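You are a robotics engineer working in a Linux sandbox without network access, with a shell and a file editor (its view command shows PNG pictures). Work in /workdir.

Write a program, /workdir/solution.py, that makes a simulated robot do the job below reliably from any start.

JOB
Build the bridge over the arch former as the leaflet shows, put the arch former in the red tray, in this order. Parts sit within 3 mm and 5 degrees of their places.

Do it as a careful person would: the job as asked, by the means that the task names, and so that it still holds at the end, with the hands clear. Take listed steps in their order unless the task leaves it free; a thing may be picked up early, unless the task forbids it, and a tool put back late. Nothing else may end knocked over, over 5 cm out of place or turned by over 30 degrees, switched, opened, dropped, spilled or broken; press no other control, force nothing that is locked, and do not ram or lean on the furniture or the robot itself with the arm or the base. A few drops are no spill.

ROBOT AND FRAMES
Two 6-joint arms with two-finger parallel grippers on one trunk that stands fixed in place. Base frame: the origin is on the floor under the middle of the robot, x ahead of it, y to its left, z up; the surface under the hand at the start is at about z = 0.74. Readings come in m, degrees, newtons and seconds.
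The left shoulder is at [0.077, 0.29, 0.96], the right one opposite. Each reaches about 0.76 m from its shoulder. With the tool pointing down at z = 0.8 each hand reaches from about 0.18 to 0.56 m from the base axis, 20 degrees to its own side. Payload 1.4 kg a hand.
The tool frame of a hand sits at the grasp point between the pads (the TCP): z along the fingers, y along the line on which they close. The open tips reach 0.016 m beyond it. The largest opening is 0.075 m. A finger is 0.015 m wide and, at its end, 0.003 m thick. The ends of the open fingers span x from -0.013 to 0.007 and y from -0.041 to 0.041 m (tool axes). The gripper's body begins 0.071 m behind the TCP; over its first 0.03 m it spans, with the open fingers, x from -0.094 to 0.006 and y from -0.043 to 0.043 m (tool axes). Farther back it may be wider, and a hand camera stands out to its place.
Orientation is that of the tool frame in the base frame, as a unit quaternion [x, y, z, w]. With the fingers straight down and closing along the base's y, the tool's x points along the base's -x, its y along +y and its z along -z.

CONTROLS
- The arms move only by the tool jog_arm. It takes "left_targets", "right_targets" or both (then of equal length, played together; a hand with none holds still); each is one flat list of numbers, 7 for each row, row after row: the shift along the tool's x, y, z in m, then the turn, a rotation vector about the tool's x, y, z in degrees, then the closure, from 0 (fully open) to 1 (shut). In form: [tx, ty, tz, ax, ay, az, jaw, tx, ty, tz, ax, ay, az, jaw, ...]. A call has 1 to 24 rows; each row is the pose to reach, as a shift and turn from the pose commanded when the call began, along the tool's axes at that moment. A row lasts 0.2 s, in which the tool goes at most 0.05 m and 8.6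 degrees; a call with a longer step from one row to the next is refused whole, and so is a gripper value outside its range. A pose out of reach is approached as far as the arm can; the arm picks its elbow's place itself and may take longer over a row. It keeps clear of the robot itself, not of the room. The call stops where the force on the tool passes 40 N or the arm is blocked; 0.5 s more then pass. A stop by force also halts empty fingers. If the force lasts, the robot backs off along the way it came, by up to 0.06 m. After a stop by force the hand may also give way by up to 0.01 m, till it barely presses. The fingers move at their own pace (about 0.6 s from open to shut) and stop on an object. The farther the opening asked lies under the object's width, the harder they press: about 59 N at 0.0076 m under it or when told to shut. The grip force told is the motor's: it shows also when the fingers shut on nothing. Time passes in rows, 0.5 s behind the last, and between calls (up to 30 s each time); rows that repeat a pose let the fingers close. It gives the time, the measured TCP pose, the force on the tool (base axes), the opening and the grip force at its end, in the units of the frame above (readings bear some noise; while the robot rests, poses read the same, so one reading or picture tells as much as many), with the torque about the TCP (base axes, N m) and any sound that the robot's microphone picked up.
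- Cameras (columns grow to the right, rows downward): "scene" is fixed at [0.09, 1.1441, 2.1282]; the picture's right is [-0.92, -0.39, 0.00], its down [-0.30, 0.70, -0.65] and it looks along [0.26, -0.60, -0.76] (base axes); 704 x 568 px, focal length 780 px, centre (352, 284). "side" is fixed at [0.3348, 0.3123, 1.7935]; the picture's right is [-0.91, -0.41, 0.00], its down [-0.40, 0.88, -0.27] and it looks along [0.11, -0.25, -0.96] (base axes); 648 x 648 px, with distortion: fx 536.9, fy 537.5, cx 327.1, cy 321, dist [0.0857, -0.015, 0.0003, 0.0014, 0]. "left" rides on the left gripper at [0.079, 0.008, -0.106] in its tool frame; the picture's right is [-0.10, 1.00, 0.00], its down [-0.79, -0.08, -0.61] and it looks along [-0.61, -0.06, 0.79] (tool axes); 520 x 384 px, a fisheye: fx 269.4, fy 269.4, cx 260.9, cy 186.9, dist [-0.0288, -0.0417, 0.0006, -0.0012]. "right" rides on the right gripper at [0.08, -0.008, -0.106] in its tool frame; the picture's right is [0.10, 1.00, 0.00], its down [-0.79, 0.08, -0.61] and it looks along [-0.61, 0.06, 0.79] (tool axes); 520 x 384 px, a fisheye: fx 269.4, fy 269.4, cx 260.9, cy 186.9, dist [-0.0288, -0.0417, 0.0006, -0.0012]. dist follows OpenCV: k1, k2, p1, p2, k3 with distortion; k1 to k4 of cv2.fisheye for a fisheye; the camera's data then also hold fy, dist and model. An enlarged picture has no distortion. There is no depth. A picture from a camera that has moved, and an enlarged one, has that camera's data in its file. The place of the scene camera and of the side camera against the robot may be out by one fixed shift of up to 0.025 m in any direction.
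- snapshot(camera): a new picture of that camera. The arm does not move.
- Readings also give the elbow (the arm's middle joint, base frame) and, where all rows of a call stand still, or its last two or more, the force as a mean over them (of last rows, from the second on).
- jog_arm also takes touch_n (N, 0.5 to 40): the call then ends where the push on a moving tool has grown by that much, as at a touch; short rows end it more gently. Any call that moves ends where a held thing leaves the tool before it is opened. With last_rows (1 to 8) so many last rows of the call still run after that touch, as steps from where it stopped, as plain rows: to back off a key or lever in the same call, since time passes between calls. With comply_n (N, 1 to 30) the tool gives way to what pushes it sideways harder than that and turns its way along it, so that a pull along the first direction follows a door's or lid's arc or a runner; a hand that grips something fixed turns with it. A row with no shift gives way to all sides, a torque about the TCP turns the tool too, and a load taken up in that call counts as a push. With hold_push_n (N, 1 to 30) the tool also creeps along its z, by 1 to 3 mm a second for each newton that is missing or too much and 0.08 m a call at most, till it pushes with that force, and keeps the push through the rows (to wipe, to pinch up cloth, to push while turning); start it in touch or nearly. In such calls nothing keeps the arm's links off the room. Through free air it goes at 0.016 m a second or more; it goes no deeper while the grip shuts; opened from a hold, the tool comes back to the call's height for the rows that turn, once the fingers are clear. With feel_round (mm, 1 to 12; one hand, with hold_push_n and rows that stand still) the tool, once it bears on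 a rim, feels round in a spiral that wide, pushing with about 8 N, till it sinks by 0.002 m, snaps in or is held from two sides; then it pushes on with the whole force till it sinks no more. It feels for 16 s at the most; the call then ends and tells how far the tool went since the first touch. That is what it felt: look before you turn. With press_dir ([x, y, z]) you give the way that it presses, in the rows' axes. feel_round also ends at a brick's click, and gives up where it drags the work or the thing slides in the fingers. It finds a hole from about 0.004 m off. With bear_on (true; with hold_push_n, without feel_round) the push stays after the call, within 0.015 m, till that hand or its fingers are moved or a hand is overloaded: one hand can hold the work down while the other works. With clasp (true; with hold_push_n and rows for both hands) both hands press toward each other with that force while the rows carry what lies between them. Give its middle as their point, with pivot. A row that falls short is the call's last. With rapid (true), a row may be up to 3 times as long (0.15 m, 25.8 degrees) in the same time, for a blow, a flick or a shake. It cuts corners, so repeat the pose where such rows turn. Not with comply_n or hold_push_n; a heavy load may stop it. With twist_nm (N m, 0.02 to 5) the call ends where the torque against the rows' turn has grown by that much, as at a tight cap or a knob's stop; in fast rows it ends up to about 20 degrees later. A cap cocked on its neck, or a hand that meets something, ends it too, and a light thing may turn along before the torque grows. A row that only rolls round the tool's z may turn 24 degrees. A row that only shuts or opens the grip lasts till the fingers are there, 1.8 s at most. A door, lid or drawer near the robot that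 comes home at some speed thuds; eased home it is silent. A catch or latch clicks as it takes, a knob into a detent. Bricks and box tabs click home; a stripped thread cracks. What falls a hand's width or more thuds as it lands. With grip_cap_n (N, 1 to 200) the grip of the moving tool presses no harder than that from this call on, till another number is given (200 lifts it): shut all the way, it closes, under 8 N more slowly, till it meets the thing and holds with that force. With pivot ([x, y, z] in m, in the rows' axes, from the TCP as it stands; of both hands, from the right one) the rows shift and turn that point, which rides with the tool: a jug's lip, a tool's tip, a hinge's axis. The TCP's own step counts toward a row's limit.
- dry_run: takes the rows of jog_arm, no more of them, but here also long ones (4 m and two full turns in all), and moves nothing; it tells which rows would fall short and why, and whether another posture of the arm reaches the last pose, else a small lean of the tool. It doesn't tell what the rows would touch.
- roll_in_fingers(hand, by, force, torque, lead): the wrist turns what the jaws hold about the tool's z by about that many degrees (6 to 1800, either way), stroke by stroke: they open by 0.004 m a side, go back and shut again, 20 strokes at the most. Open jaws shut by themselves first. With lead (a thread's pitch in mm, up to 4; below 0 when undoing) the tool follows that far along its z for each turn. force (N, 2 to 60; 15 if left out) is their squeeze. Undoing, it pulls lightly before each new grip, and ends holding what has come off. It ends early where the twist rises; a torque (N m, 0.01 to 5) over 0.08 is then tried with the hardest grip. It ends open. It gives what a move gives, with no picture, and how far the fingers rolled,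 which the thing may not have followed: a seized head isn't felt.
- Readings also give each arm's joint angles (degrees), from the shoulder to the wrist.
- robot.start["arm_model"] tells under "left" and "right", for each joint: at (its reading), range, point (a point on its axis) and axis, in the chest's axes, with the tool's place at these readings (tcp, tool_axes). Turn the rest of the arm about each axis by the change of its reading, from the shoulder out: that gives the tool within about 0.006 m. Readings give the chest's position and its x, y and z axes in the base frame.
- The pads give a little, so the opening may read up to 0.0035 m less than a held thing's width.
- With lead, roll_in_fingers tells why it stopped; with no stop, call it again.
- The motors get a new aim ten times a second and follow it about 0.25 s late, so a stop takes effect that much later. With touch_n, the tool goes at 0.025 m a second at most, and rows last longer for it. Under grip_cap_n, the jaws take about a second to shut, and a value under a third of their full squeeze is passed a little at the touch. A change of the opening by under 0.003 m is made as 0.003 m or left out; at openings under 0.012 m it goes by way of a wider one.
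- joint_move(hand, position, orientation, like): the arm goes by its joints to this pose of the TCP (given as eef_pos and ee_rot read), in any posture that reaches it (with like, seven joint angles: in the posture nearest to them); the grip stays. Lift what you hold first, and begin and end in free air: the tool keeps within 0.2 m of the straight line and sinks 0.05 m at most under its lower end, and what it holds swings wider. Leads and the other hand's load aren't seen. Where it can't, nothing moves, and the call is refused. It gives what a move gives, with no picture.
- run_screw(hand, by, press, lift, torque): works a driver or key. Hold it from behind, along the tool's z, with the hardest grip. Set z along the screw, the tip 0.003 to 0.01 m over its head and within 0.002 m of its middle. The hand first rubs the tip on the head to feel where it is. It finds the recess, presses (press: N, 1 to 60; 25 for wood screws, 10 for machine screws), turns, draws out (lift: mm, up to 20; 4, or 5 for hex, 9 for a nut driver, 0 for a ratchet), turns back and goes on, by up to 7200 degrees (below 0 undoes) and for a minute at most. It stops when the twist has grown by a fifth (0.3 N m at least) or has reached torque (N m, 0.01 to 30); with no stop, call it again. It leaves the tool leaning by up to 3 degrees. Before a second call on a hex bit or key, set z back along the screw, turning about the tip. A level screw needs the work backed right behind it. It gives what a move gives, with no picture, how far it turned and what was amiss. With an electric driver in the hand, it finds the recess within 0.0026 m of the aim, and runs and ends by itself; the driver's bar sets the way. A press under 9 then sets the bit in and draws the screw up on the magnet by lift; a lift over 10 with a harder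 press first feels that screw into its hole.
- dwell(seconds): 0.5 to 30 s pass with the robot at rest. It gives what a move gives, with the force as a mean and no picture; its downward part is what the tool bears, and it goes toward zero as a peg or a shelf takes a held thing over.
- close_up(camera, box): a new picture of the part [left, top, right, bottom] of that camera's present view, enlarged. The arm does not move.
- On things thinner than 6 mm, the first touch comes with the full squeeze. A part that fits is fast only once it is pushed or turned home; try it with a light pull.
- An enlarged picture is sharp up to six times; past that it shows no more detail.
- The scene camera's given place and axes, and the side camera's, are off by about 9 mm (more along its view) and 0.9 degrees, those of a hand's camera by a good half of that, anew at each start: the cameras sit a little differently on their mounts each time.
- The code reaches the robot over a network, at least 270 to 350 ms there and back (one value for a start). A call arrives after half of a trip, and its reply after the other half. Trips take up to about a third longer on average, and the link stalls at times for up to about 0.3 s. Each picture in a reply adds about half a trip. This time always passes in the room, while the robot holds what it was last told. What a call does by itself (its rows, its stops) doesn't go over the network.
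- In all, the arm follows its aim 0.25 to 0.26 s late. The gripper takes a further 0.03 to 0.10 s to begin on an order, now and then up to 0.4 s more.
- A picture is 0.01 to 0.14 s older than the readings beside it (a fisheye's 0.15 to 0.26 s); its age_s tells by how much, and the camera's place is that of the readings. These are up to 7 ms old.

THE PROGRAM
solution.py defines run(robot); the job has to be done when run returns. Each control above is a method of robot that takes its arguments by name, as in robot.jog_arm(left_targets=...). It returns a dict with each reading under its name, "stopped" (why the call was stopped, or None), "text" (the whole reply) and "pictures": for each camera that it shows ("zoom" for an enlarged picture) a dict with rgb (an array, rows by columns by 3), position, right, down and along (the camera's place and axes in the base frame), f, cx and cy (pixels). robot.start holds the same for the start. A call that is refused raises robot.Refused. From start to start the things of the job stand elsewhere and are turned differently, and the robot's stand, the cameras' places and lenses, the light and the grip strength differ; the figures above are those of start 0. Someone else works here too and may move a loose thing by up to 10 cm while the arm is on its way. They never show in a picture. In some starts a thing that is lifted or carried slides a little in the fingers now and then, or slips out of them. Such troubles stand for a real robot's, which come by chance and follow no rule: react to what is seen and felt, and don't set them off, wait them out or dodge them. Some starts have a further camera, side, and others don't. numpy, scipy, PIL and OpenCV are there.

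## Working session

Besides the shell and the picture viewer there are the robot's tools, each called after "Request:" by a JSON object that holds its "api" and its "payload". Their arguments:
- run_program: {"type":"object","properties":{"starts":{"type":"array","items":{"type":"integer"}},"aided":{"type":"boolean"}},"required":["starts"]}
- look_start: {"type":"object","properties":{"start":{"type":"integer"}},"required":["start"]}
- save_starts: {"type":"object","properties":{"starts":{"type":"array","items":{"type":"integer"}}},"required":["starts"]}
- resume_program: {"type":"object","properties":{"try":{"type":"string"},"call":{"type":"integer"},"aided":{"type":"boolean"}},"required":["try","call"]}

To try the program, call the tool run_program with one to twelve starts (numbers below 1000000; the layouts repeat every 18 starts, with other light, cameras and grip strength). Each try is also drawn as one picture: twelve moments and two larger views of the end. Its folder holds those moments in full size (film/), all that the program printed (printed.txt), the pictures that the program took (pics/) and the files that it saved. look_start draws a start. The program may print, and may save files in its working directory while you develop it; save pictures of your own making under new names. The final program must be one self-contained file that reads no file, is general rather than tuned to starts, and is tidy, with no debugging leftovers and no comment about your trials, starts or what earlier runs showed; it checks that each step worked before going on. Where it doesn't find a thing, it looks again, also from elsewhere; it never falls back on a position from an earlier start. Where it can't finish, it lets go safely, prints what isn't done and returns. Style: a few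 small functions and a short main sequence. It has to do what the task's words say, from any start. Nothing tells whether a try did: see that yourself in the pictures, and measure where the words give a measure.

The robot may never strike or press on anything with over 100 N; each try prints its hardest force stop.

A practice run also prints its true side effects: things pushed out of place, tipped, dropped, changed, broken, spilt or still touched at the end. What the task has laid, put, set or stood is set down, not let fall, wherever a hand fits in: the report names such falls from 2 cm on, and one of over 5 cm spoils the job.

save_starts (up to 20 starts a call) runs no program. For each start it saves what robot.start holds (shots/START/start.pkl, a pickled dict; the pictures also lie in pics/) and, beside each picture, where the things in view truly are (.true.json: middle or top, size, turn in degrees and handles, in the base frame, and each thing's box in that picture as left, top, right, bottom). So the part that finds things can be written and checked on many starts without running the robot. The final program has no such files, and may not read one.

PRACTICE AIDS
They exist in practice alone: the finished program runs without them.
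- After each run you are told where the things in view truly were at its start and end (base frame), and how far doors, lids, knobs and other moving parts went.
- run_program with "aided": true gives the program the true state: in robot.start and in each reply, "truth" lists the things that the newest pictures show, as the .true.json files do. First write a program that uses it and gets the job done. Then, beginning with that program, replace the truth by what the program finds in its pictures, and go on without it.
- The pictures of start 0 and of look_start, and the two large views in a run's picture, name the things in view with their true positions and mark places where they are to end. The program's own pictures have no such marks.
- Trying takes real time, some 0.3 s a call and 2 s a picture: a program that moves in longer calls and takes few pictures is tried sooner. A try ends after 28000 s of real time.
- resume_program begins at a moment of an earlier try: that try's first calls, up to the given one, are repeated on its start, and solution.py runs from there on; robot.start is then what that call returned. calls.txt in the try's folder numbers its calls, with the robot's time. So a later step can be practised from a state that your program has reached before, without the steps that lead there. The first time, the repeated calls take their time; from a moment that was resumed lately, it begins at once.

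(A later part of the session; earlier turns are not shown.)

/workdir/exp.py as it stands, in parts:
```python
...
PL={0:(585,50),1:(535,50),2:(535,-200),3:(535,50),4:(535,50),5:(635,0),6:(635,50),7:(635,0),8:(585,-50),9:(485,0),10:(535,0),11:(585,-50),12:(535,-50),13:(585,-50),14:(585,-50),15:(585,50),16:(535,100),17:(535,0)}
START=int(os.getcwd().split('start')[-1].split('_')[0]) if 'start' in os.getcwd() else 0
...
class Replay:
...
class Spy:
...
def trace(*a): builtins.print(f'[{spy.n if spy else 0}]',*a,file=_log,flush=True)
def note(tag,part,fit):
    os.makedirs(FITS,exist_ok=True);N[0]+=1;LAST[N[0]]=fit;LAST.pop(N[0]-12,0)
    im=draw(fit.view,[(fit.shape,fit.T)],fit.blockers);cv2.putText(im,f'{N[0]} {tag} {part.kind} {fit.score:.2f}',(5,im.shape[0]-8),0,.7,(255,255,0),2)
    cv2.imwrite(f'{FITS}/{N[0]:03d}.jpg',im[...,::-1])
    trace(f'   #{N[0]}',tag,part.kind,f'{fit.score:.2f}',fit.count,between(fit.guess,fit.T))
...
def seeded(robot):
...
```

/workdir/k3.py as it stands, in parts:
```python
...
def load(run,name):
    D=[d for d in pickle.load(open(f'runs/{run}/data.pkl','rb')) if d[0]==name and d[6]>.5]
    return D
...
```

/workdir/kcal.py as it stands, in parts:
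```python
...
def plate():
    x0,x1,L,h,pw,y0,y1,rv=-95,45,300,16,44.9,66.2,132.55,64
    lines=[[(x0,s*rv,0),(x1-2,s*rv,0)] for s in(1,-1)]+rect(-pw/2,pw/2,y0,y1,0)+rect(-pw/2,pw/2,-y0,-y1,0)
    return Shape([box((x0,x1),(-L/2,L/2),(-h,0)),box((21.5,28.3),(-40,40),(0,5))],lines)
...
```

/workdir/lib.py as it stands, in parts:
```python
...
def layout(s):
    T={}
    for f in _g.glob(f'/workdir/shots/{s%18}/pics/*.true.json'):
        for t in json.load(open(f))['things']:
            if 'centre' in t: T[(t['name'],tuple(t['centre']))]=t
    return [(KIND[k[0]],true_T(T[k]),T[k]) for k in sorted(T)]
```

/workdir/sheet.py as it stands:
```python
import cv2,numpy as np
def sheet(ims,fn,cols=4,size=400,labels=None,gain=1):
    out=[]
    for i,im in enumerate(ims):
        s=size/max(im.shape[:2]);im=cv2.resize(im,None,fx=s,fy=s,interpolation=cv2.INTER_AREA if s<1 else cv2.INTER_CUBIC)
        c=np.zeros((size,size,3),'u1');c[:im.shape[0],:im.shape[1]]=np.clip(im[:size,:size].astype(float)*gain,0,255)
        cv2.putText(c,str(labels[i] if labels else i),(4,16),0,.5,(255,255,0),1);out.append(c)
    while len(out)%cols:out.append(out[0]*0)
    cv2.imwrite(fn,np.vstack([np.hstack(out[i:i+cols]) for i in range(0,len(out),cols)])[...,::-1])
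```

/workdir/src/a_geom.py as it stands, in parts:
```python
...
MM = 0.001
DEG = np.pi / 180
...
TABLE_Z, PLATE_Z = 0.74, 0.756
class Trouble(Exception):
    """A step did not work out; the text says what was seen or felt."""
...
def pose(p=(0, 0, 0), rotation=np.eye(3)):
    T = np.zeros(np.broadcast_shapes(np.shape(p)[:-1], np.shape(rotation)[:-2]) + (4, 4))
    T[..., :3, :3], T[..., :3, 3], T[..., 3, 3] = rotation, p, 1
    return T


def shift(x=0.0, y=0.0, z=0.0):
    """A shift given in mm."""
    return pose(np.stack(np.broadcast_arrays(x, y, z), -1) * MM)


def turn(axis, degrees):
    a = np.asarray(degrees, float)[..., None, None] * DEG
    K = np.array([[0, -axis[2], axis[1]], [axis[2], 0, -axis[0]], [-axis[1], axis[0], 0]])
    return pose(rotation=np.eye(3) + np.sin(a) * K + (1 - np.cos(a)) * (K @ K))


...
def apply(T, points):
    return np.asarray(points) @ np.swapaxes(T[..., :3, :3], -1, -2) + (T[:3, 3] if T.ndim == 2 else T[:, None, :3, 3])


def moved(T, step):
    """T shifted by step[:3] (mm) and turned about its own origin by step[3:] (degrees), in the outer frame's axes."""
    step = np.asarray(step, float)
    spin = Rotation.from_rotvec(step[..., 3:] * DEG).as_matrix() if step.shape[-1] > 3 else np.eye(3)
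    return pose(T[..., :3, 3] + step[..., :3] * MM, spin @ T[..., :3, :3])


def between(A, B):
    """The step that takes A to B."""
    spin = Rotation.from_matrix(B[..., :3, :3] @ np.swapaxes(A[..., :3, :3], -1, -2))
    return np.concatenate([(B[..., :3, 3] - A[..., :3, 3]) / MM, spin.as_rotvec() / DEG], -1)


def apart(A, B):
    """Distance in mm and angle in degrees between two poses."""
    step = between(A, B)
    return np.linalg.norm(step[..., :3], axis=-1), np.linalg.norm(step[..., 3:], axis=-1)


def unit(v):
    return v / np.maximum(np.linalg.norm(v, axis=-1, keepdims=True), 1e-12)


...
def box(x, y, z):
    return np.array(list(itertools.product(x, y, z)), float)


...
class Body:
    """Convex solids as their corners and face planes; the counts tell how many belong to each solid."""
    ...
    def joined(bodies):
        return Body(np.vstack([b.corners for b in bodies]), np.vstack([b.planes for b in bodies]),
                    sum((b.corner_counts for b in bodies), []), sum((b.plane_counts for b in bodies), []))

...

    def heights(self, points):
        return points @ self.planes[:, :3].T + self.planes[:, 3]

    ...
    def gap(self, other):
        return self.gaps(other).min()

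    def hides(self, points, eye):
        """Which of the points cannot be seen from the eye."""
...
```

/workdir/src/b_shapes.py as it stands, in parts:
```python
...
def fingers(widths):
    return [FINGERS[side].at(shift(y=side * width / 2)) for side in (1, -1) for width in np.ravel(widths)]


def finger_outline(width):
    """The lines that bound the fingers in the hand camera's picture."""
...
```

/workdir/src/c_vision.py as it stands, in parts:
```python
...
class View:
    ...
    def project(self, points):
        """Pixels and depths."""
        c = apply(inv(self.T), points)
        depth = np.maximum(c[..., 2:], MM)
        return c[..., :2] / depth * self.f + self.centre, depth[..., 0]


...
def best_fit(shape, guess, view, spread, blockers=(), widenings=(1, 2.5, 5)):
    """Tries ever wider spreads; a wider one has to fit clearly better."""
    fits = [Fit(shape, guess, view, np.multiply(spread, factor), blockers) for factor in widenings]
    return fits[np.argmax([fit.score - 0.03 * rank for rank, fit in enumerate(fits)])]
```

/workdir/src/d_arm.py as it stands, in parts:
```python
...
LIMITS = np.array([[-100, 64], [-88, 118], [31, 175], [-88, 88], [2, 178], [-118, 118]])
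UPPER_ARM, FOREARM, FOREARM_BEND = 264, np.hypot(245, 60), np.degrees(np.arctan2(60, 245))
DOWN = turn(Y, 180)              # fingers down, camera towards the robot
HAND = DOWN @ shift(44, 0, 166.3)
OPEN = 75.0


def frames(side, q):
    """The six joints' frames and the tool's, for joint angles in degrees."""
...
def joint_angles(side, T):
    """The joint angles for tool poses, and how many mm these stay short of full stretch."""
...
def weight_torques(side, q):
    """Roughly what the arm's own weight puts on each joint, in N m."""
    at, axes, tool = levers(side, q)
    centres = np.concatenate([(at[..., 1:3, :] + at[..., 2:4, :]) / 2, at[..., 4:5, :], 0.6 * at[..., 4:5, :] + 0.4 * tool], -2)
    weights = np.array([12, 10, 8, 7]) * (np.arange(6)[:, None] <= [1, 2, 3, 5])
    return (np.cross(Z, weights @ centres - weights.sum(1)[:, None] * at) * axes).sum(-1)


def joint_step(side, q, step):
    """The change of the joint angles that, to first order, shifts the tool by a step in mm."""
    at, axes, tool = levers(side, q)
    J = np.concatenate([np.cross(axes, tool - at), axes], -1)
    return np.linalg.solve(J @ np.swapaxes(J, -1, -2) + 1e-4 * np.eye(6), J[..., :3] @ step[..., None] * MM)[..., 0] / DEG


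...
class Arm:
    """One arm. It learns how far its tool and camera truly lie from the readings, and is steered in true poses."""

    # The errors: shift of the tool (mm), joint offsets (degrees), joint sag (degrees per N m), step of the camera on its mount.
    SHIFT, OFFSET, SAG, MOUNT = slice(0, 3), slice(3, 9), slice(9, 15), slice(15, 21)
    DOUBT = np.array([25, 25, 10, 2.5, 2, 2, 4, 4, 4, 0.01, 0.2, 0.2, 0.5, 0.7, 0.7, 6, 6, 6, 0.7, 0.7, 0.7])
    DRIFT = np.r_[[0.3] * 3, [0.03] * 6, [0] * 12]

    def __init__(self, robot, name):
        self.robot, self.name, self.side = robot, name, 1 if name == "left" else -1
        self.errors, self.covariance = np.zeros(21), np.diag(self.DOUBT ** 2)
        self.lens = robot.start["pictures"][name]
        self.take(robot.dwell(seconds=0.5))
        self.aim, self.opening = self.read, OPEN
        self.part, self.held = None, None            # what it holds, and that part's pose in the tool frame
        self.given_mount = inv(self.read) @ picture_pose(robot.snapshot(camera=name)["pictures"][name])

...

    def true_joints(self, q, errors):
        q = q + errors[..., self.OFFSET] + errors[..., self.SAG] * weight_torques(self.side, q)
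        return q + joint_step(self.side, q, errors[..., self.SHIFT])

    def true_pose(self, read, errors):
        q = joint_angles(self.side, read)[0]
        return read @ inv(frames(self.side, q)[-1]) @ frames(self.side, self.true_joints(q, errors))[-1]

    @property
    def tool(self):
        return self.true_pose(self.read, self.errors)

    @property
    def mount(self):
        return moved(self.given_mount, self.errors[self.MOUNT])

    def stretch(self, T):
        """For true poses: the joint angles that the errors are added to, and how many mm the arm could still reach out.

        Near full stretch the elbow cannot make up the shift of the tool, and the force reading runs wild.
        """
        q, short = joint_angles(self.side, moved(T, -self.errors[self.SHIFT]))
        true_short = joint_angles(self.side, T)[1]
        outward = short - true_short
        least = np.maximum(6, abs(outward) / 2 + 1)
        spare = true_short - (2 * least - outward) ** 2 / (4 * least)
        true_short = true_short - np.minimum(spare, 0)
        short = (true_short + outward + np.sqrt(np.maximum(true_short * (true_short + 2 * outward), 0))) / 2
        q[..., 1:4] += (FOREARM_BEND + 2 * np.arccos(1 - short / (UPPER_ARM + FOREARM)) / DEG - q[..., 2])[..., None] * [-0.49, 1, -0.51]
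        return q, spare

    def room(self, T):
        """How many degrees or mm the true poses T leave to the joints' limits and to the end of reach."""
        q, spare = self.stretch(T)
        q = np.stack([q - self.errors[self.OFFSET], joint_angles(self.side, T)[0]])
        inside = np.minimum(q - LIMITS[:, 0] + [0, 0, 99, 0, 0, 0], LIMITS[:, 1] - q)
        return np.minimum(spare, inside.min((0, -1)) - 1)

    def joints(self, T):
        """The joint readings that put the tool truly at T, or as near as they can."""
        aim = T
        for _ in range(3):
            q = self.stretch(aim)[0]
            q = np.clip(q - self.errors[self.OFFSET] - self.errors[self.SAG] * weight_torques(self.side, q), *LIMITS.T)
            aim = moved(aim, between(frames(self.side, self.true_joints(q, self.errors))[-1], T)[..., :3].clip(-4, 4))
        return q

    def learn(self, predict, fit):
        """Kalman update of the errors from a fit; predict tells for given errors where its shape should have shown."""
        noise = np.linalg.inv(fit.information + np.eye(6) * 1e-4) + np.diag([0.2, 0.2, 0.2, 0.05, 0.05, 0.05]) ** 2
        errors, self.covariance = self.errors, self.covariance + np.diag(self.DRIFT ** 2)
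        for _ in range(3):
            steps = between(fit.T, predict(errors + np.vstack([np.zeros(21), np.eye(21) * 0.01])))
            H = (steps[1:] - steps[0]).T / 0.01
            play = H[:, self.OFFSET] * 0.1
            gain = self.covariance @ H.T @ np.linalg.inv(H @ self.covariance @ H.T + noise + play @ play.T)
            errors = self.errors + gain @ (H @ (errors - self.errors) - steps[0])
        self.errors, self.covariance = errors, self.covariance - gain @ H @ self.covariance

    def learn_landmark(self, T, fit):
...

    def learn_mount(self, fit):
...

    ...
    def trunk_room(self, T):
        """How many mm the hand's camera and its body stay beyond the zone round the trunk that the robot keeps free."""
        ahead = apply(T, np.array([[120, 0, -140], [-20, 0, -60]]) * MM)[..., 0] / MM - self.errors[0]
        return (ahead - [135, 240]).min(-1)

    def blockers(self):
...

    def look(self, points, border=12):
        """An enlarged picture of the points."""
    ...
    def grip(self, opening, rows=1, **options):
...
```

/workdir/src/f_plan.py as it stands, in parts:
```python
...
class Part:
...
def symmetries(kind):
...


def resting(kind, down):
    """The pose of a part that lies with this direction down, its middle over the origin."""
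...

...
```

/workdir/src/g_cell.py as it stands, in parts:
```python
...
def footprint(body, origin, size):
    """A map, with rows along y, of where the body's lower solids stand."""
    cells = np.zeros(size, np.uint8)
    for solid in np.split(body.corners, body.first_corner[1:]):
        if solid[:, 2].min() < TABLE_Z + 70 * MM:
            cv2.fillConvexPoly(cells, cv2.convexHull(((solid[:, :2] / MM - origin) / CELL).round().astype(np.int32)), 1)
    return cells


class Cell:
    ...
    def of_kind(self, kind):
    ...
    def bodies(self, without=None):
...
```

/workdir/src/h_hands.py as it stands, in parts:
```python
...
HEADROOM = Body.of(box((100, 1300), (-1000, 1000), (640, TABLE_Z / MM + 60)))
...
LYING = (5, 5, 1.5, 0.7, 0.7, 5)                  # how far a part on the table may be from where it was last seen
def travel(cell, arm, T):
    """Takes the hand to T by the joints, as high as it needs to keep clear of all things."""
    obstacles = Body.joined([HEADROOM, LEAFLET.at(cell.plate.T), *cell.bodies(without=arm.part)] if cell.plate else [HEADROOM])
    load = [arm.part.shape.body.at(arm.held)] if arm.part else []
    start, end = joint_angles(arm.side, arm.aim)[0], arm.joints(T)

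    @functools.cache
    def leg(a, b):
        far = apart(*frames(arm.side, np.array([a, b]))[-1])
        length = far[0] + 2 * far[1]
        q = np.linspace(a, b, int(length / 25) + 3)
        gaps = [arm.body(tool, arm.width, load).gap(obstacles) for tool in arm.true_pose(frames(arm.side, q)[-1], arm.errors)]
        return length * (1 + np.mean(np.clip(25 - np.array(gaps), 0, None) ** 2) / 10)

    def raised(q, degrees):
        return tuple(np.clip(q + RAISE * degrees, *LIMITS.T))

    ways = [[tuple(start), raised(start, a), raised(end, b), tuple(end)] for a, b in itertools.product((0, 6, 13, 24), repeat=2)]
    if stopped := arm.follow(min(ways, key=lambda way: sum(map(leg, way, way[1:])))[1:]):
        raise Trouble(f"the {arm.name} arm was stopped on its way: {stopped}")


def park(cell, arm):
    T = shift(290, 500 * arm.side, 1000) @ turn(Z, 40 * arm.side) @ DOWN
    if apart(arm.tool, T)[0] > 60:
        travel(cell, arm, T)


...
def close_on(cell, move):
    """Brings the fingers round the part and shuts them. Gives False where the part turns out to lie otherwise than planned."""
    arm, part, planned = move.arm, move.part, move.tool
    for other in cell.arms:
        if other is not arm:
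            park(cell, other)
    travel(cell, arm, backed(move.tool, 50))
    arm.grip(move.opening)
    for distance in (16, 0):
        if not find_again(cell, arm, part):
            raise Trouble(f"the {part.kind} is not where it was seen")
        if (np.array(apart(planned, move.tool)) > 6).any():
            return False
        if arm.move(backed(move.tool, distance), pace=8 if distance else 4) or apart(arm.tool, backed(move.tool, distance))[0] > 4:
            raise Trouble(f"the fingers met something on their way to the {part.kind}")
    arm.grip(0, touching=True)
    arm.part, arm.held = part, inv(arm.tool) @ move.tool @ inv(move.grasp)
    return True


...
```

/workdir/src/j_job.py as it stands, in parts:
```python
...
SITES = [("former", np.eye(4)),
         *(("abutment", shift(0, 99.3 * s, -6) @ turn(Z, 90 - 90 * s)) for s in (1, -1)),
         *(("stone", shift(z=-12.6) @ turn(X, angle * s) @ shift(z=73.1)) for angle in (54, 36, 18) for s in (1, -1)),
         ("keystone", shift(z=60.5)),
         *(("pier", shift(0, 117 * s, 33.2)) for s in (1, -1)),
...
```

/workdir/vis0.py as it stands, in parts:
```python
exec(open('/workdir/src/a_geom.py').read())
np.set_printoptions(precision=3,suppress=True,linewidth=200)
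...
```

```bash
cd /workdir
python3 - <<'E'
s=open('src/d_arm.py').read()
def sub(a,b):
    global s
    assert s.count(a)==1,(a,s.count(a));s=s.replace(a,b)
a=s.index('    # The errors:');b=s.index('    def __init__(self, robot, name)')
s=s[:a]+'''    # The errors: shift of the base (mm), joint offsets (degrees), joint sag (degrees per N m), step of the camera on its mount.
    BASE, OFFSET, SAG, MOUNT = slice(0, 3), slice(3, 9), slice(9, 15), slice(15, 21)
    USUAL = np.r_[[0] * 9, 0, 0.05, 0.1, 0.5, 0.5, 0, [0] * 6]
    DOUBT = np.array([40, 40, 2, 1.5, 1.5, 1.5, 4, 4, 4, 0.01, 0.1, 0.15, 0.3, 0.4, 0.1, 6, 6, 6, 0.7, 0.7, 0.7])
    DRIFT = np.r_[[0.3] * 3, [0.03] * 6, [0] * 12]

'''+s[b:]
sub('self.errors, self.covariance = np.zeros(21),','self.errors, self.covariance = self.USUAL.copy(),')
a=s.index('    def true_joints');b=s.index('    @property\n    def tool')
s=s[:a]+'''    def bent(self, q, errors):
        return q + errors[..., self.OFFSET] + errors[..., self.SAG] * weight_torques(self.side, q)

    def trim(self, errors):
        """The shift in mm by which the joints make up for their offsets, so that the fingertips read true straight ahead."""
        return between(frames(self.side, self.bent(AHEAD, errors))[-1], frames(self.side, AHEAD)[-1])[..., :3]

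    def true_pose(self, read, errors):
        q = joint_angles(self.side, read)[0]
        true = self.bent(q, errors)
        true += joint_step(self.side, true, self.trim(errors))
        return moved(read @ inv(frames(self.side, q)[-1]) @ frames(self.side, true)[-1], errors[..., self.BASE])

'''+s[b:]
a=s.index('    def stretch(self');b=s.index('    def learn(self')
s=s[:a]+'''    def stretch(self, T):
        """For true poses: the joint readings but for the sag, the true joint angles, and the mm left to the end of reach.

        Near full stretch the elbow cannot make up the trim, and the force reading runs wild.
        """
        true, true_short = joint_angles(self.side, moved(T, -self.errors[self.BASE]))
        q, short = joint_angles(self.side, moved(T, -self.errors[self.BASE] - self.trim(self.errors)))
        outward = short - true_short
        least = np.maximum(6, abs(outward) / 2 + 1)
        spare = true_short - (2 * least - outward) ** 2 / (4 * least)
        true_short = true_short - np.minimum(spare, 0)
        short = (true_short + outward + np.sqrt(np.maximum(true_short * (true_short + 2 * outward), 0))) / 2
        elbow = FOREARM_BEND + 2 * np.arccos(1 - short / (UPPER_ARM + FOREARM)) / DEG
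        q[..., 1:4] += (elbow - q[..., 2])[..., None] * [-0.49, 1, -0.51]
        return q - self.errors[self.OFFSET], true, spare

    def room(self, T):
        """How many degrees or mm the true poses T leave to the joints' limits and to the end of reach."""
        *q, spare = self.stretch(T)
        inside = np.minimum(np.array(q) - LIMITS[:, 0] + [0, 0, 99, 0, 0, 0], LIMITS[:, 1] - np.array(q))
        return np.minimum(spare, inside.min((0, -1)) - 1)

    def joints(self, T):
        """The joint readings that put the tool truly at T, or as near as they can."""
        aim = T
        for _ in range(3):
            q = self.stretch(aim)[0]
            q = np.clip(q - self.errors[self.SAG] * weight_torques(self.side, q), *LIMITS.T)
            aim = moved(aim, between(self.true_pose(frames(self.side, q)[-1], self.errors), T)[..., :3].clip(-4, 4))
        return q

'''+s[b:]
sub('''OPEN = 75.0
''','''AHEAD = np.array([0.0, 23, 92, 65, 90, 0])
OPEN = 75.0
''')
sub('/ MM - self.errors[0]','/ MM - self.errors[0] - self.trim(self.errors)[0]')
open('src/d_arm.py','w').write(s)
E
export OMP_NUM_THREADS=1 OPENBLAS_NUM_THREADS=1; cat > e3.py <<'E'
from exp import *
import exp
exp._log=open('/dev/null','w')
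print(joint_angles(1,shift(400,300,850)@DOWN))
for run in('018_start1','018_start9'):
    cell=seeded(Replay(run));D=pickle.load(open(f'/tmp/{run}.pkl','rb'))
    for a in cell.arms:
        d=[x for x in D if x['name']==a.name and x['score']>.55 and x['q'][2]>30]
        E=between(a.true_pose(np.array([x['read'] for x in d]),a.errors),np.array([x['C'] for x in d])@inv(a.mount))
        print(a.errors[:15],a.trim(a.errors),'\n  mean',E.mean(0),'std',E.std(0),'max',abs(E).max(0))
E
python3 e3.py | sed -E 's/ +/ /g'
```

```text
(array([-0. , 29.94, 96.79, 53.26, 90. , 0. ]), np.float64(129.62117353618345))
[-2.49 0.25 1.87 -0.17 0.02 0.33 4.37 -1.26 -1.57 0. -0.05 0.08 0.31 0.64 0.01] [21.2 1.56 -3.8 ] 
 mean [ 1.2 0.64 -1.06 0.2 -0.19 0.14] std [1.25 1.65 2.2 0.32 0.24 0.19] max [3.73 3.42 6.53 0.94 0.62 0.42]
[-3.5 -2.12 -0.02 -0.39 0.41 -0.16 -0.45 1.07 -3.85 0. -0.01 0.03 0.28 0.65 0.01] [-1.8 8.28 2.22] 
 mean [ 1.56 -0.31 0.34 0.09 -0.07 -0.12] std [1.08 1.92 1.74 0.27 0.32 0.23] max [5.79 5.36 3.91 0.89 0.83 0.61]
[-1.77 -0.23 0.6 -0.27 -0.54 0.83 1.72 -0.6 -3.76 0. -0.01 0.04 0.31 0.5 0. ] [11.59 -2.62 -1.18] 
 mean [ 1.73 0.79 -0.32 0.05 -0.08 0.11] std [1.03 1.43 1.91 0.25 0.18 0.2 ] max [4.03 3.87 5.3 0.6 0.71 0.57]
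[-2.79 -0.66 0.27 0.11 -0.01 -0.22 -3.92 1.97 -0.85 0. 0.02 0.06 0.24 0.73 0.01] [-16.08 5.67 3.71] 
 mean [ 0.95 -0.93 -0.08 -0.05 0.09 -0.03] std [1.16 1.63 1.25 0.12 0.16 0.13] max [3.95 4.21 3.5 0.27 0.38 0.23]
```

```bash
cd /workdir; sed -i 's/AHEAD = np.array(\[0.0, 23, 92, 65, 90, 0\])/AHEAD = np.array([0.0, 30, 97, 53, 90, 0])/' src/d_arm.py
cat > src/i_find.py <<'E'


# ---------------------------------------------------------------- finding things

KIT = {"tray": 1, "deck": 1, "former": 1, "abutment": 2, "pier": 2, "keystone": 1, "stone": 6, "lamp": 1}     # large things first
TRUST = 0.42


def colour_maps(view):
    """Where each of the kit's colours shows, judged against the grey of the table."""
    image = np.log(cv2.GaussianBlur(view.image, (0, 0), 1) + 2)
    pale = image[(np.ptp(image, axis=2) < 0.25) & (image[..., 1] >= np.percentile(image[..., 1], 60))]
    red, green, blue = np.moveaxis(image - (np.median(pale, 0) if len(pale) else 0), -1, 0)
    warm, cool = red - green, blue - green
    return {"tan": (warm - cool > 0.09) & (warm > -0.02) & (warm < 0.22), "orange": (warm > 0.2) & (cool < -0.4),
            "red": (warm > 0.45) & (cool > -0.4), "grey": (abs(warm) < 0.07) & (abs(cool) < 0.09) & (green < -0.1),
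            "bottle": (warm < -0.05) & (green < -0.35), "green": warm < -0.08}


class Search:
    """The search for one kind of thing in a wide picture, among the known bodies."""

    UNSEEN = 0.3                 # what a point counts that is covered or outside the picture

    def __init__(self, view, kind, known):
        self.view, self.kind, self.shape, self.known = view, kind, SHAPES[kind], known
        colour = self.shape.solids[0][0]
        self.inside = np.vstack([corners.mean(0) + share * (corners[::len(corners) // 8] - corners.mean(0))
                                 for own, corners in self.shape.solids[:2] if own == colour for share in (0.8, 0.45)])
        covered = np.zeros(view.image.shape[:2], np.uint8)
        for solid in (solid for body in known for solid in body.solids()):
            pixels, depth = view.project(solid)
            if depth.min() > 0.01 and (solid[:, 2].max() > PLATE_Z + 2 * MM or kind == "lamp"):
                cv2.fillConvexPoly(covered, cv2.convexHull(pixels.round().astype(np.int32)), 1)
        self.coloured = np.where(cv2.dilate(covered, np.ones((7, 7))), self.UNSEEN, colour_maps(view)[colour])
        edges = cv2.Canny(cv2.GaussianBlur(view.image, (0, 0), 1.2).astype(np.uint8), 12, 30)
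        self.to_edge = cv2.distanceTransform(255 - edges, cv2.DIST_L2, 3)

    def sample(self, picture, points, beyond):
        u, v = np.moveaxis(self.view.project(points)[0].round().astype(int), -1, 0)
        within = (u >= 0) & (v >= 0) & (u < self.view.size[0]) & (v < self.view.size[1])
        return np.where(within, picture[v * within, u * within], beyond)

    def rim(self, rest):
        """Points along the edges that show from above."""
        shape = self.shape
        upper = (np.maximum(shape.left @ rest[2, :3], shape.right @ rest[2, :3]) > 0.7) & ~shape.smooth
        marks = np.r_[0, np.cumsum(np.linalg.norm(shape.end - shape.start, axis=1)[upper])]
        ends = np.stack([shape.start[upper], shape.end[upper]], 1).reshape(-1, 3)
        return np.column_stack([np.interp(np.linspace(0, marks[-1], 32), np.repeat(marks, 2)[1:-1], end) for end in ends.T])

    def guesses(self, rest, area, yaws):
        """Poses of the thing, lying as `rest` somewhere in the area (mm), that suit the colours and edges, with their merits."""
        radius = np.ptp(self.shape.body.corners, axis=0).max() / 2 / MM
        step = np.clip(radius / 9, 3, 10)
        places = shift(*np.meshgrid(np.arange(*area[0], step), np.arange(*area[1], step)))[..., :3, 3].reshape(-1, 3)
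        middles = places + apply(rest, self.shape.middle)
        scale = MM * self.view.f / self.view.project(middles)[1]
        likely = (self.sample(self.coloured, middles, 0) == 1) & (self.sample(self.to_edge, middles, 0) < radius * scale)
        places, blur, rim = places[likely, None], step * scale[likely, None], self.rim(rest)
        for T in turn(Z, np.arange(*yaws, step / radius / DEG)) @ rest:
            colour = self.sample(self.coloured, places + apply(T, self.inside), self.UNSEEN).mean(1)
            good = colour > 0.55
            merits = colour[good] + np.exp(-(self.sample(self.to_edge, places[good] + apply(T, rim), 99) / blur[good]) ** 2).mean(1)
            yield pose(places[good, 0][merits > 1.1]) @ T, merits[merits > 1.1]

    def finds(self, ways, spread, count):
        """Fits of the best guesses that differ from each other, each with a measure of trust."""
        poses, merits = map(np.concatenate, zip(*(guess for way in ways for guess in self.guesses(*way))))
        for _ in range(count):
            if len(poses):
                T = poses[merits.argmax()]
                differ = np.linalg.norm(apply(poses, self.inside[:8]) - apply(T, self.inside[:8]), axis=2).max(1) > 14 * MM
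                poses, merits, fit = poses[differ], merits[differ], Fit(self.shape, T, self.view, spread, self.known)
                colour = self.sample(self.coloured, apply(fit.T, self.inside), self.UNSEEN).mean()
                steepness = unit(self.view.T[:3, 3] - fit.T[:3, 3])[2]
                yield fit.score * colour * steepness ** 0.5, fit


def look_over(cell, arm, target, lean=0, yaw=0, roll=0, distance=330):
    """Takes the hand camera to where it sees the target (mm) ahead of the fingers."""
    leans, backs = np.meshgrid(lean + np.arange(-15, 41, 5), np.arange(0, 200, 20))
    R = turn(X, -arm.side * roll) @ turn(Y, -leans.ravel()) @ turn(Z, -arm.side * yaw) @ DOWN
    sight = R[:, :3, :3] @ [-np.sin(18 * DEG), 0, np.cos(18 * DEG)]
    T = shift(-backs.ravel()) @ pose((target - sight * distance) * MM) @ R @ pose(-arm.mount[:3, 3])
    lack = np.maximum.reduce([15 - arm.room(T), 10 - arm.trunk_room(T), 880 - T[:, 2, 3] / MM]).clip(0)
    travel(cell, arm, T[np.argmin(10 * lack + abs(leans.ravel() - lean) + backs.ravel() / 2)])


def wide_view(arm):
    return arm.look(apply(arm.tool @ arm.mount, box((-1, 1), (-1, 1), [1])))


def find_plate(cell, arm):
    for x, y, yaw in ((530, -40, 10), (530, 200, 0), (530, -280, 0), (400, 0, 30), (650, 0, 30)):
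        look_over(cell, arm, (x, y, TABLE_Z / MM), 15, yaw, distance=420)
        way = shift(z=PLATE_Z / MM), ((300, 800), (-500, 500)), (-20, 20)
        finds = list(Search(wide_view(arm), "plate", arm.blockers()).finds([way], (15, 3), 6))
        trust, fit = max(finds, key=lambda find: find[0], default=(0, None))
        if trust > 0.3:
            note("found", Part("plate", fit.T), fit)
            return fit
    raise Trouble("the plate does not show")


def calibrate(cell, arm):
    """Learns the camera's place on the hand from the fingers, and the arm's errors from the plate."""
    for opening in (45, OPEN):
        arm.grip(opening)
        view = arm.look(apply(arm.tool, box((-40, 6), (-45, 45), (-25, 16)) * MM))
        view.T = arm.mount
        fit = Fit(finger_outline(arm.width), np.eye(4), view, (np.sqrt(arm.covariance[15, 15]) + 0.3, 0.5))
        trace("finger", round(fit.score, 2))
        if fit.score > 0.5:
            arm.learn_mount(fit)
    fit = find_plate(cell, arm)
    cell.plate = cell.plate or Part("plate", pose([*fit.T[:2, 3], PLATE_Z]))
    arm.learn_landmark(cell.plate.T, fit)
    target, sightings = cell.plate.middle / MM, 0
    for lean, yaw, roll in ((15, 0, 0), (25, 45, 0), (20, 65, 30), (45, 20, -15), (20, -70, 10), (10, -30, -15)):
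        look_over(cell, arm, target, lean, yaw, roll, distance=270)
        fit = best_fit(cell.plate.shape, cell.plate.T, arm.look(cell.plate.body.corners), (4, 1), arm.blockers())
        note("plate", cell.plate, fit)
        if fit.score > 0.5:
            arm.learn_landmark(cell.plate.T, fit)
            sightings += 1
    if sightings < 4:
        raise Trouble(f"the {arm.name} hand's camera does not see the plate well")
    trace("errors", arm.errors, arm.trim(arm.errors))


def ways_to_lie(kind, plate, thorough):
    """Where and how to search for a kind of part: on the table or on the plate; the former also half on both."""
    x, y, _ = plate[:3, 3] / MM
    table, top = ((x - 320, x + 170), (y - 620, y + 620)), ((x - 95, x + 45), (y - 150, y + 150))
    downs = RESTS[kind][:None if thorough else 1]
    tilted = [(0.23 * np.cos(a), 0.23 * np.sin(a), -1) for a in np.arange(0, 360, 45) * DEG] if kind == "former" else []
    return [(shift(z=z / MM) @ resting(kind, down), area, (0, 360 / len(symmetries(kind)) if down is downs[0] else 360))
            for z, area, options in ((TABLE_Z, table, downs + tilted), (PLATE_Z, top, downs)) for down in options]


def identify(cell, views, thorough):
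    """Fills the cell's list of parts from wide pictures; gives the kinds of which some are missing."""
    cell.parts = [part for part in cell.parts if part.site is not None]
    for kind, count in KIT.items():
        ways, spread = ways_to_lie(kind, cell.plate.T, thorough), (5, 5) if kind == "former" or thorough else LYING
        wanted = count - len(cell.of_kind(kind))
        finds = [find for view, hand in views if wanted
                 for find in Search(view, kind, hand + cell.bodies()).finds(ways, spread, 3 * wanted + 3)]
        for trust, fit in sorted(finds, key=lambda find: -find[0]):
            part, eye = Part(kind, fit.T), fit.view.T[:3, 3]
            seen_already = any(other.body.hides((2 * part.middle - eye)[None], eye)[0] for other in cell.of_kind(kind))
            overlaps = any(part.body.gap(other.body) < -5 for other in cell.parts)
            if trust > TRUST and len(cell.of_kind(kind)) < count and not seen_already and not overlaps:
                note(f"found {trust:.2f}", part, fit)
                cell.parts.append(part)
    return [kind for kind, count in KIT.items() if len(cell.of_kind(kind)) < count]


def survey(cell):
    """Finds the tray and all parts that are not built in; looks again from elsewhere while some are missing."""
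    views = []
    for stations in ([(-200, 130, 0, 0), (-20, 130, 15, 0), (-20, 390, 15, 0), (-200, 390, 0, 0)],
                     [(-170, 20, 0, -40), (60, 60, 30, 30), (60, 300, 20, -30), (-60, 520, 5, 30), (-200, 500, 0, -50), (-170, 260, 0, 50)]):
        for arm in cell.arms:
            for x, y, lean, yaw in stations:
                look_over(cell, arm, cell.plate.T[:3, 3] / MM + [x, y * arm.side, -16], lean, yaw)
                views.append((wide_view(arm), arm.blockers()))
            park(cell, arm)
        missing = identify(cell, views, thorough=False) and identify(cell, views, thorough=True)
        if not missing:
            return
        trace("MISSING", missing)
    raise Trouble(f"not found: {', '.join(missing)}")
E
python3 - <<'E'
def sub(f,a,b):
    s=open(f).read();assert s.count(a)==1,(f,a,s.count(a));open(f,'w').write(s.replace(a,b))
sub('/workdir/src/a_geom.py','''    def heights(self''','''    def solids(self):
        return np.split(self.corners, self.first_corner[1:])

    def heights(self''')
sub('/workdir/src/g_cell.py','np.split(body.corners, body.first_corner[1:])','body.solids()')
sub('/workdir/src/h_hands.py','''    obstacles = Body.joined([HEADROOM''','''    for other in cell.arms:
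        if other is not arm and apart(other.tool, parking(other))[0] > 60:
            go(cell, other, parking(other))
    go(cell, arm, T)


def go(cell, arm, T):
    obstacles = Body.joined([HEADROOM''')
sub('/workdir/src/h_hands.py','''def park(cell, arm):
    T = shift(290, 500 * arm.side, 1000) @ turn(Z, 40 * arm.side) @ DOWN
    if apart(arm.tool, T)[0] > 60:
        travel(cell, arm, T)
''','''def parking(arm):
    return shift(290, 500 * arm.side, 1000) @ turn(Z, 40 * arm.side) @ DOWN


def park(cell, arm):
    if apart(arm.tool, parking(arm))[0] > 60:
        go(cell, arm, parking(arm))
''')
sub('/workdir/src/h_hands.py','''        if other is not arm and apart(other.tool, parking(other))[0] > 60:
            go(cell, other, parking(other))
''','''        if other is not arm:
            park(cell, other)
''')
sub('/workdir/src/h_hands.py','''    for other in cell.arms:
        if other is not arm:
            park(cell, other)
    travel(cell, arm, backed''','''    travel(cell, arm, backed''')
sub('/workdir/src/h_hands.py','''        return length * (1 + np.mean(np.clip(25 - np.array(gaps), 0, None) ** 2) / 10)''','''        cramped = np.clip(-arm.trunk_room(frames(arm.side, q)[-1]), 0, None)
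        return length * (1 + np.mean(np.clip(25 - np.array(gaps), 0, None) ** 2 + cramped ** 2) / 10)''')
E
cat >> exp.py <<'E'
def started(robot):
    global spy
    spy=Spy(robot);cell=Cell(spy)
    for a in cell.arms:calibrate(cell,a)
    survey(cell)
    b=np.mean([a.errors[:3] for a in cell.arms],0);b[2]=0;L=layout(START);o=[]
    for p in cell.parts:
        d,g=min((apart(T@S,moved(p.T,-b)) for k,T,_ in L if k==p.kind for S in symmetries(k)),key=lambda e:e[0]+e[1]);o.append(f'{p.kind[:4]} {d:.0f}/{g:.0f}')
    trace('SURVEY plate',(cell.plate.T[:2,3]/MM-b[:2]).round(),'trim',*[a.trim(a.errors).round() for a in cell.arms],*o)
    if spy.rec:pickle.dump(([a.errors for a in cell.arms],cell.plate.T,[(p.kind,p.T) for p in cell.parts]),open('cell.pkl','wb'))
    return cell
E
cat > solution.py <<'E'
import sys;sys.path.insert(0,'/workdir')
from exp import *
def run(robot):
    try: started(robot)
    except Exception: trace(traceback.format_exc())
E
git add -A >/dev/null; git commit -qm "detector, error model" 
```

```text
bash: git: command not found
bash: git: command not found
```

Request:
{"api": "run_program", "payload": {"starts": [7,2]}}

```text
start 7: the program ran to its end; ended at 119 s after 71 calls; force stops 0; side effects: none; picture: runs/019_start7/film.png
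truly, at the start (base frame, m): abutment block middle [0.419, -0.24, 0.764], turned -28.0 degrees; abutment block middle [0.442, -0.428, 0.764], turned -101.0 degrees; arch stone middle [0.472, 0.078, 0.753], turned -134.0 degrees; arch stone middle [0.56, 0.332, 0.753], turned 8.0 degrees; arch stone middle [0.476, 0.281, 0.753], turned -178.0 degrees; arch stone middle [0.398, 0.254, 0.753], turned -20.0 degrees; arch stone middle [0.395, 0.506, 0.753], turned 45.0 degrees; arch stone middle [0.501, 0.5, 0.753], turned -61.0 degrees; keystone middle [0.486, 0.354, 0.753], turned 121.0 degrees; bridge pier middle [0.476, -0.057, 0.772], turned 58.0 degrees; bridge pier middle [0.366, -0.32, 0.772], turned -164.0 degrees; road deck middle [0.396, 0.059, 0.749], turned -88.0 degrees; model lamp post middle [0.357, -0.132, 0.77], turned 30.0 degrees; arch former middle [0.689, -0.116, 0.784], turned 88.0 degrees; red tray top [0.599, -0.341, 0.744], turned 10.0 degrees; red tray middle [0.599, -0.341, 0.752], turned 10.0 degrees
truly, at the end (base frame, m): abutment block middle [0.419, -0.24, 0.764], turned -28.0 degrees; abutment block middle [0.442, -0.428, 0.764], turned -101.0 degrees; arch stone middle [0.472, 0.078, 0.753], turned -134.0 degrees; arch stone middle [0.56, 0.332, 0.753], turned 8.0 degrees; arch stone middle [0.476, 0.281, 0.753], turned -178.0 degrees; arch stone middle [0.398, 0.254, 0.753], turned -20.0 degrees; arch stone middle [0.395, 0.506, 0.753], turned 45.0 degrees; arch stone middle [0.501, 0.5, 0.753], turned -61.0 degrees; keystone middle [0.486, 0.354, 0.753], turned 121.0 degrees; bridge pier middle [0.476, -0.057, 0.772], turned 58.0 degrees; bridge pier middle [0.366, -0.32, 0.772], turned -164.0 degrees; road deck middle [0.396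, 0.059, 0.749], turned -88.0 degrees; model lamp post middle [0.357, -0.132, 0.77], turned 30.0 degrees; arch former middle [0.689, -0.116, 0.784], turned 88.0 degrees; red tray top [0.599, -0.341, 0.744], turned 10.0 degrees; red tray middle [0.599, -0.341, 0.752], turned 10.0 degrees

start 2: the program ran to its end; ended at 121 s after 81 calls; force stops 0; side effects: none; picture: runs/019_start2/film.png
truly, at the start (base frame, m): abutment block middle [0.3, -0.305, 0.764], turned 152.0 degrees; abutment block middle [0.355, -0.404, 0.764], turned 169.0 degrees; arch stone middle [0.279, 0.135, 0.753], turned 176.0 degrees; arch stone middle [0.629, -0.141, 0.753], turned 4.0 degrees; arch stone middle [0.319, 0.048, 0.753], turned -82.0 degrees; arch stone middle [0.329, 0.216, 0.753], turned 72.0 degrees; arch stone middle [0.608, 0.065, 0.753], turned 80.0 degrees; arch stone middle [0.41, 0.072, 0.753], turned 2.0 degrees; keystone middle [0.485, 0.08, 0.753], turned 4.0 degrees; bridge pier middle [0.276, -0.523, 0.772], turned 144.0 degrees; bridge pier middle [0.373, -0.556, 0.772], turned 94.0 degrees; road deck middle [0.376, -0.218, 0.749], turned -76.0 degrees; model lamp post middle [0.302, -0.637, 0.77], turned -170.0 degrees; arch former middle [0.428, -0.116, 0.786], turned -113.0 degrees; red tray top [0.54, -0.535, 0.744], turned -90.0 degrees; red tray middle [0.54, -0.535, 0.752], turned -90.0 degrees
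truly, at the end (base frame, m): abutment block middle [0.3, -0.305, 0.764], turned 152.0 degrees; abutment block middle [0.355, -0.404, 0.764], turned 169.0 degrees; arch stone middle [0.279, 0.135, 0.753], turned 176.0 degrees; arch stone middle [0.629, -0.141, 0.753], turned 4.0 degrees; arch stone middle [0.319, 0.048, 0.753], turned -82.0 degrees; arch stone middle [0.329, 0.216, 0.753], turned 72.0 degrees; arch stone middle [0.608, 0.065, 0.753], turned 80.0 degrees; arch stone middle [0.41, 0.072, 0.753], turned 2.0 degrees; keystone middle [0.485, 0.08, 0.753], turned 4.0 degrees; bridge pier middle [0.276, -0.523, 0.772], turned 144.0 degrees; bridge pier middle [0.373, -0.556, 0.772], turned 94.0 degrees; road deck middle [0.376, -0.218, 0.749], turned -76.0 degrees; model lamp post middle [0.302, -0.637, 0.77], turned -170.0 degrees; arch former middle [0.428, -0.116, 0.786], turned -113.0 degrees; red tray top [0.54, -0.535, 0.744], turned -90.0 degrees; red tray middle [0.54, -0.535, 0.752], turned -90.0 degrees
```

```bash
cd /workdir; for r in runs/019*; do grep -v -e restless -e LAG $r/log.txt | cut -c1-250 | sed -E 's/ +/ /g'; done
```

```text
[6] finger 0.76
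[8] finger 0.74
[12] #1 found plate 0.76 233 [ 21.33 -0.65 -26.6 4.53 3.13 2.87]
[14] #2 plate plate 0.55 384 [-0.51 -5.35 1.96 -0.02 -0.19 0.05]
[17] #3 plate plate 0.51 441 [-0.73 0.1 1.32 -0.33 -0.43 -0.38]
[19] #4 plate plate 0.73 574 [-1.65 0.74 -3.29 -0.07 0.78 0.22]
[22] #5 plate plate 0.46 552 [-3.03 -0.97 0.6 0.08 0.22 -0.02]
[26] #6 plate plate 0.75 554 [ 0.38 2.51 -0.76 0.14 -0.1 0.3 ]
[29] #7 plate plate 0.44 432 [ 1.13 -1.17 -0.59 0.21 -0.25 0.11]
[29] errors [-9.23 32.45 0.74 -0. 1.24 0. -4.6 0.21 1.61 0. -0.01 -0.04 0.31 0.51 0.01 6.49 -1.69 -4.19 0.12 -0.25 -0.57] [-18.37 0.61 8.77]
[32] finger 0.76
[35] finger 0.77
[39] #8 found plate 0.75 225 [-12.47 10.66 10.19 -1.68 -1.56 -0.8 ]
[41] #9 plate plate 0.73 389 [-3.06 -1.86 -3.37 -0.39 0.25 0.05]
[44] #10 plate plate 0.74 449 [-0.77 1.25 -0.51 0.03 0.23 0.19]
[47] #11 plate plate 0.75 451 [-1.44 -0.11 -2.45 -0.41 0.58 0.17]
[50] #12 plate plate 0.69 446 [ 0.74 0.55 1.32 0.38 -0. 0.1 ]
[53] #13 plate plate 0.77 550 [-1.41 -1.22 -3.08 -0.15 0.46 -0.13]
[56] #14 plate plate 0.74 425 [-0.3 0.54 1.69 0.13 -0.16 0.24]
[56] errors [-8.86 29.45 1.39 -0.49 -0.07 -0.2 1.19 -2.45 2.13 0. -0. 0.01 0.58 -0.02 0. 6.88 0.6 -3.69 0.26 -0.39 0.65] [ 3.65 -5.88 -1.96]
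[81] #15 found 0.51 tray 0.57 289 [-8.83 0.16 -2.07 -0.34 0.72 5.74]
[81] #16 found 0.48 deck 0.71 395 [-4.23 -6.59 0.81 0.28 0.46 6.21]
[81] #17 found 0.70 former 0.84 90 [-6.99 1.45 -0.18 -4.44 11.54 5.4 ]
[81] #18 found 0.62 abutment 0.72 129 [-1.14 -5.17 -0.41 -0.07 0.06 -7.86]
[81] #19 found 0.58 abutment 0.65 145 [-0.39 -0.06 0. 0.04 -0.15 2.83]
[81] #20 found 0.66 pier 0.67 97 [ 0.16 1.66 0.05 -0.19 -0.1 -2.58]
[81] #21 found 0.62 pier 0.67 85 [ 1.34 -0.11 -0.23 -0.17 0.01 3. ]
[81] #22 found 0.78 keystone 0.86 38 [ 0.51 0.26 -0.66 0.03 -0.05 0.3 ]
[81] #23 found 0.85 stone 0.87 29 [ 0.46 0.3 -0.12 -0.01 0.07 -2.1 ]
[81] #24 found 0.76 stone 0.86 33 [-0.53 0.75 0.16 -0.04 0.16 0.75]
[81] #25 found 0.75 stone 0.86 39 [-0.96 1.23 -0.1 -0.09 0.06 -1.63]
[81] #26 found 0.68 stone 0.73 35 [-1.21 1.25 -0.08 0.06 0.09 0.27]
[81] #27 found 0.67 stone 0.91 26 [ 0.18 -0.66 -0.01 -0.02 0.04 -1.82]
[81] #28 found 0.67 stone 0.69 32 [ 0.34 0.02 -0.12 -0.19 -0.03 -0.21]
[81] #29 found 0.48 lamp 0.64 88 [ 4.03 -3.82 0.27 -0.43 0.59 -0.06]
[81] SURVEY plate [ 530. -202.] trim [-18. 1. 9.] [ 4. -6. -2.] tray 7/1 deck 1/1 form 3/1 abut 2/0 abut 3/0 pier 6/0 pier 4/0 keys 2/0 ston 1/0 ston 2/1 ston 1/0 ston 2/0 ston 3/0 ston 128/18 lamp 9/10
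[6] finger 0.74
[8] finger 0.75
[12] #1 found plate 0.84 204 [-7.62 3.37 3.89 -2.77 -1.27 -1.94]
[14] #2 plate plate 0.88 385 [-2.8 2.24 -3.42 0.05 -0.02 -0.09]
[16] #3 plate plate 0.88 477 [-1.26 -2.51 0.22 -0.31 0.15 -0.32]
[18] #4 plate plate 0.79 519 [-2.04 -0.19 -0.93 -0.18 0.47 -0.17]
[20] #5 plate plate 0.86 467 [ 0.55 -0.72 2.08 -0.14 -0.15 -0.03]
[23] #6 plate plate 0.89 541 [ 1.82 1.75 -1.6 0.21 0.06 0.32]
[26] #7 plate plate 0.81 421 [ 0.37 -1.45 0.7 -0.13 0. -0.22]
[26] errors [ -0.01 -16.27 0.08 -0.07 -0.31 0.27 3.23 0.47 -1.5 0. 0. -0. 0.36 0.54 0. 2.03 0.32 -5.99 -0.39 0.34 -0.44] [14.22 -2.9 -3.62]
[29] finger 0.74
[32] finger 0.77
[35] #8 found plate 0.82 193 [-0.87 8.48 3.64 1.73 -0.67 4.38]
[37] #9 plate plate 0.81 399 [-2.01 -0.72 -3.13 -0.1 0.08 -0.09]
[39] #10 plate plate 0.84 501 [-1.67 4.05 -0.14 0.33 0.1 0.49]
[41] #11 plate plate 0.79 513 [-1.25 1.37 -0.69 0.28 0.15 0.06]
[44] #12 plate plate 0.77 531 [-0.39 0.65 1.47 0.17 -0.02 0.11]
[47] #13 plate plate 0.86 575 [ 0.21 -1.07 -0.33 -0.05 0.11 -0.16]
[50] #14 plate plate 0.82 431 [-1.02 1.42 0.5 -0.02 -0.01 0.14]
[50] errors [ 0.65 -18.44 -0.01 -0.48 0.17 0.45 0.1 -0.28 -4.92 0. 0.01 -0.02 0.49 0.42 0. 1.6 -2.91 7.68 -0.02 0.71 -0.03] [2.72 5.79 2.73]
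[71] #15 found 0.49 tray 0.53 303 [ 0.2 4.91 -0.05 -0.55 0.75 -1.68]
[71] #16 found 0.52 deck 0.68 385 [ 3.99 -10.09 -0.45 0.3 0.04 2.15]
[71] #17 found 0.67 former 0.84 75 [ 4.28 -1.76 -2.17 -0.62 0.02 0.06]
[71] #18 found 0.56 abutment 0.60 140 [ 5.74 9.8 -0.04 0.03 0.15 5.74]
[71] #19 found 0.53 abutment 0.56 140 [-0.14 1.73 -0.1 -0.12 -0.13 3.85]
[71] #20 found 0.66 pier 0.69 112 [ 1.27 0.95 -0.91 -0.39 0. 1.53]
[71] #21 found 0.61 pier 0.62 86 [ 0.73 -1.42 -0.69 -0.37 -0.12 -2.46]
[71] #22 found 0.90 keystone 0.94 46 [-0.91 -0.52 -1.16 0.03 -0. -0.58]
[71] #23 found 0.86 stone 0.89 38 [ 1.65 -1.09 -0.35 -0.09 -0.05 -1.32]
[71] #24 found 0.81 stone 0.85 35 [ 2.1 0.22 -1.21 0.11 -0.08 -4.44]
[71] #25 found 0.81 stone 0.84 35 [-0.77 -0.46 -1.01 -0.08 0. -2.41]
[71] #26 found 0.76 stone 0.85 33 [ 1.13 0.81 -0.15 0.13 0.05 -0.93]
[71] #27 found 0.72 stone 0.82 37 [ 1.69 -0.27 -0.3 -0.1 -0.03 -2.9 ]
[71] #28 found 0.70 stone 0.73 32 [ 0.21 0.23 -0.26 -0.13 0.04 1.89]
[71] #29 found 0.49 lamp 0.73 88 [ 1.71 8.82 0.66 -0.49 0.08 -0.13]
[71] SURVEY plate [632. 51.] trim [14. -3. -4.] [3. 6. 3.] tray 5/1 deck 2/0 form 5/12 abut 3/1 abut 2/0 pier 3/0 pier 3/0 keys 4/0 ston 1/1 ston 4/0 ston 2/0 ston 7/1 ston 2/1 ston 3/0 lamp 5/8
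```

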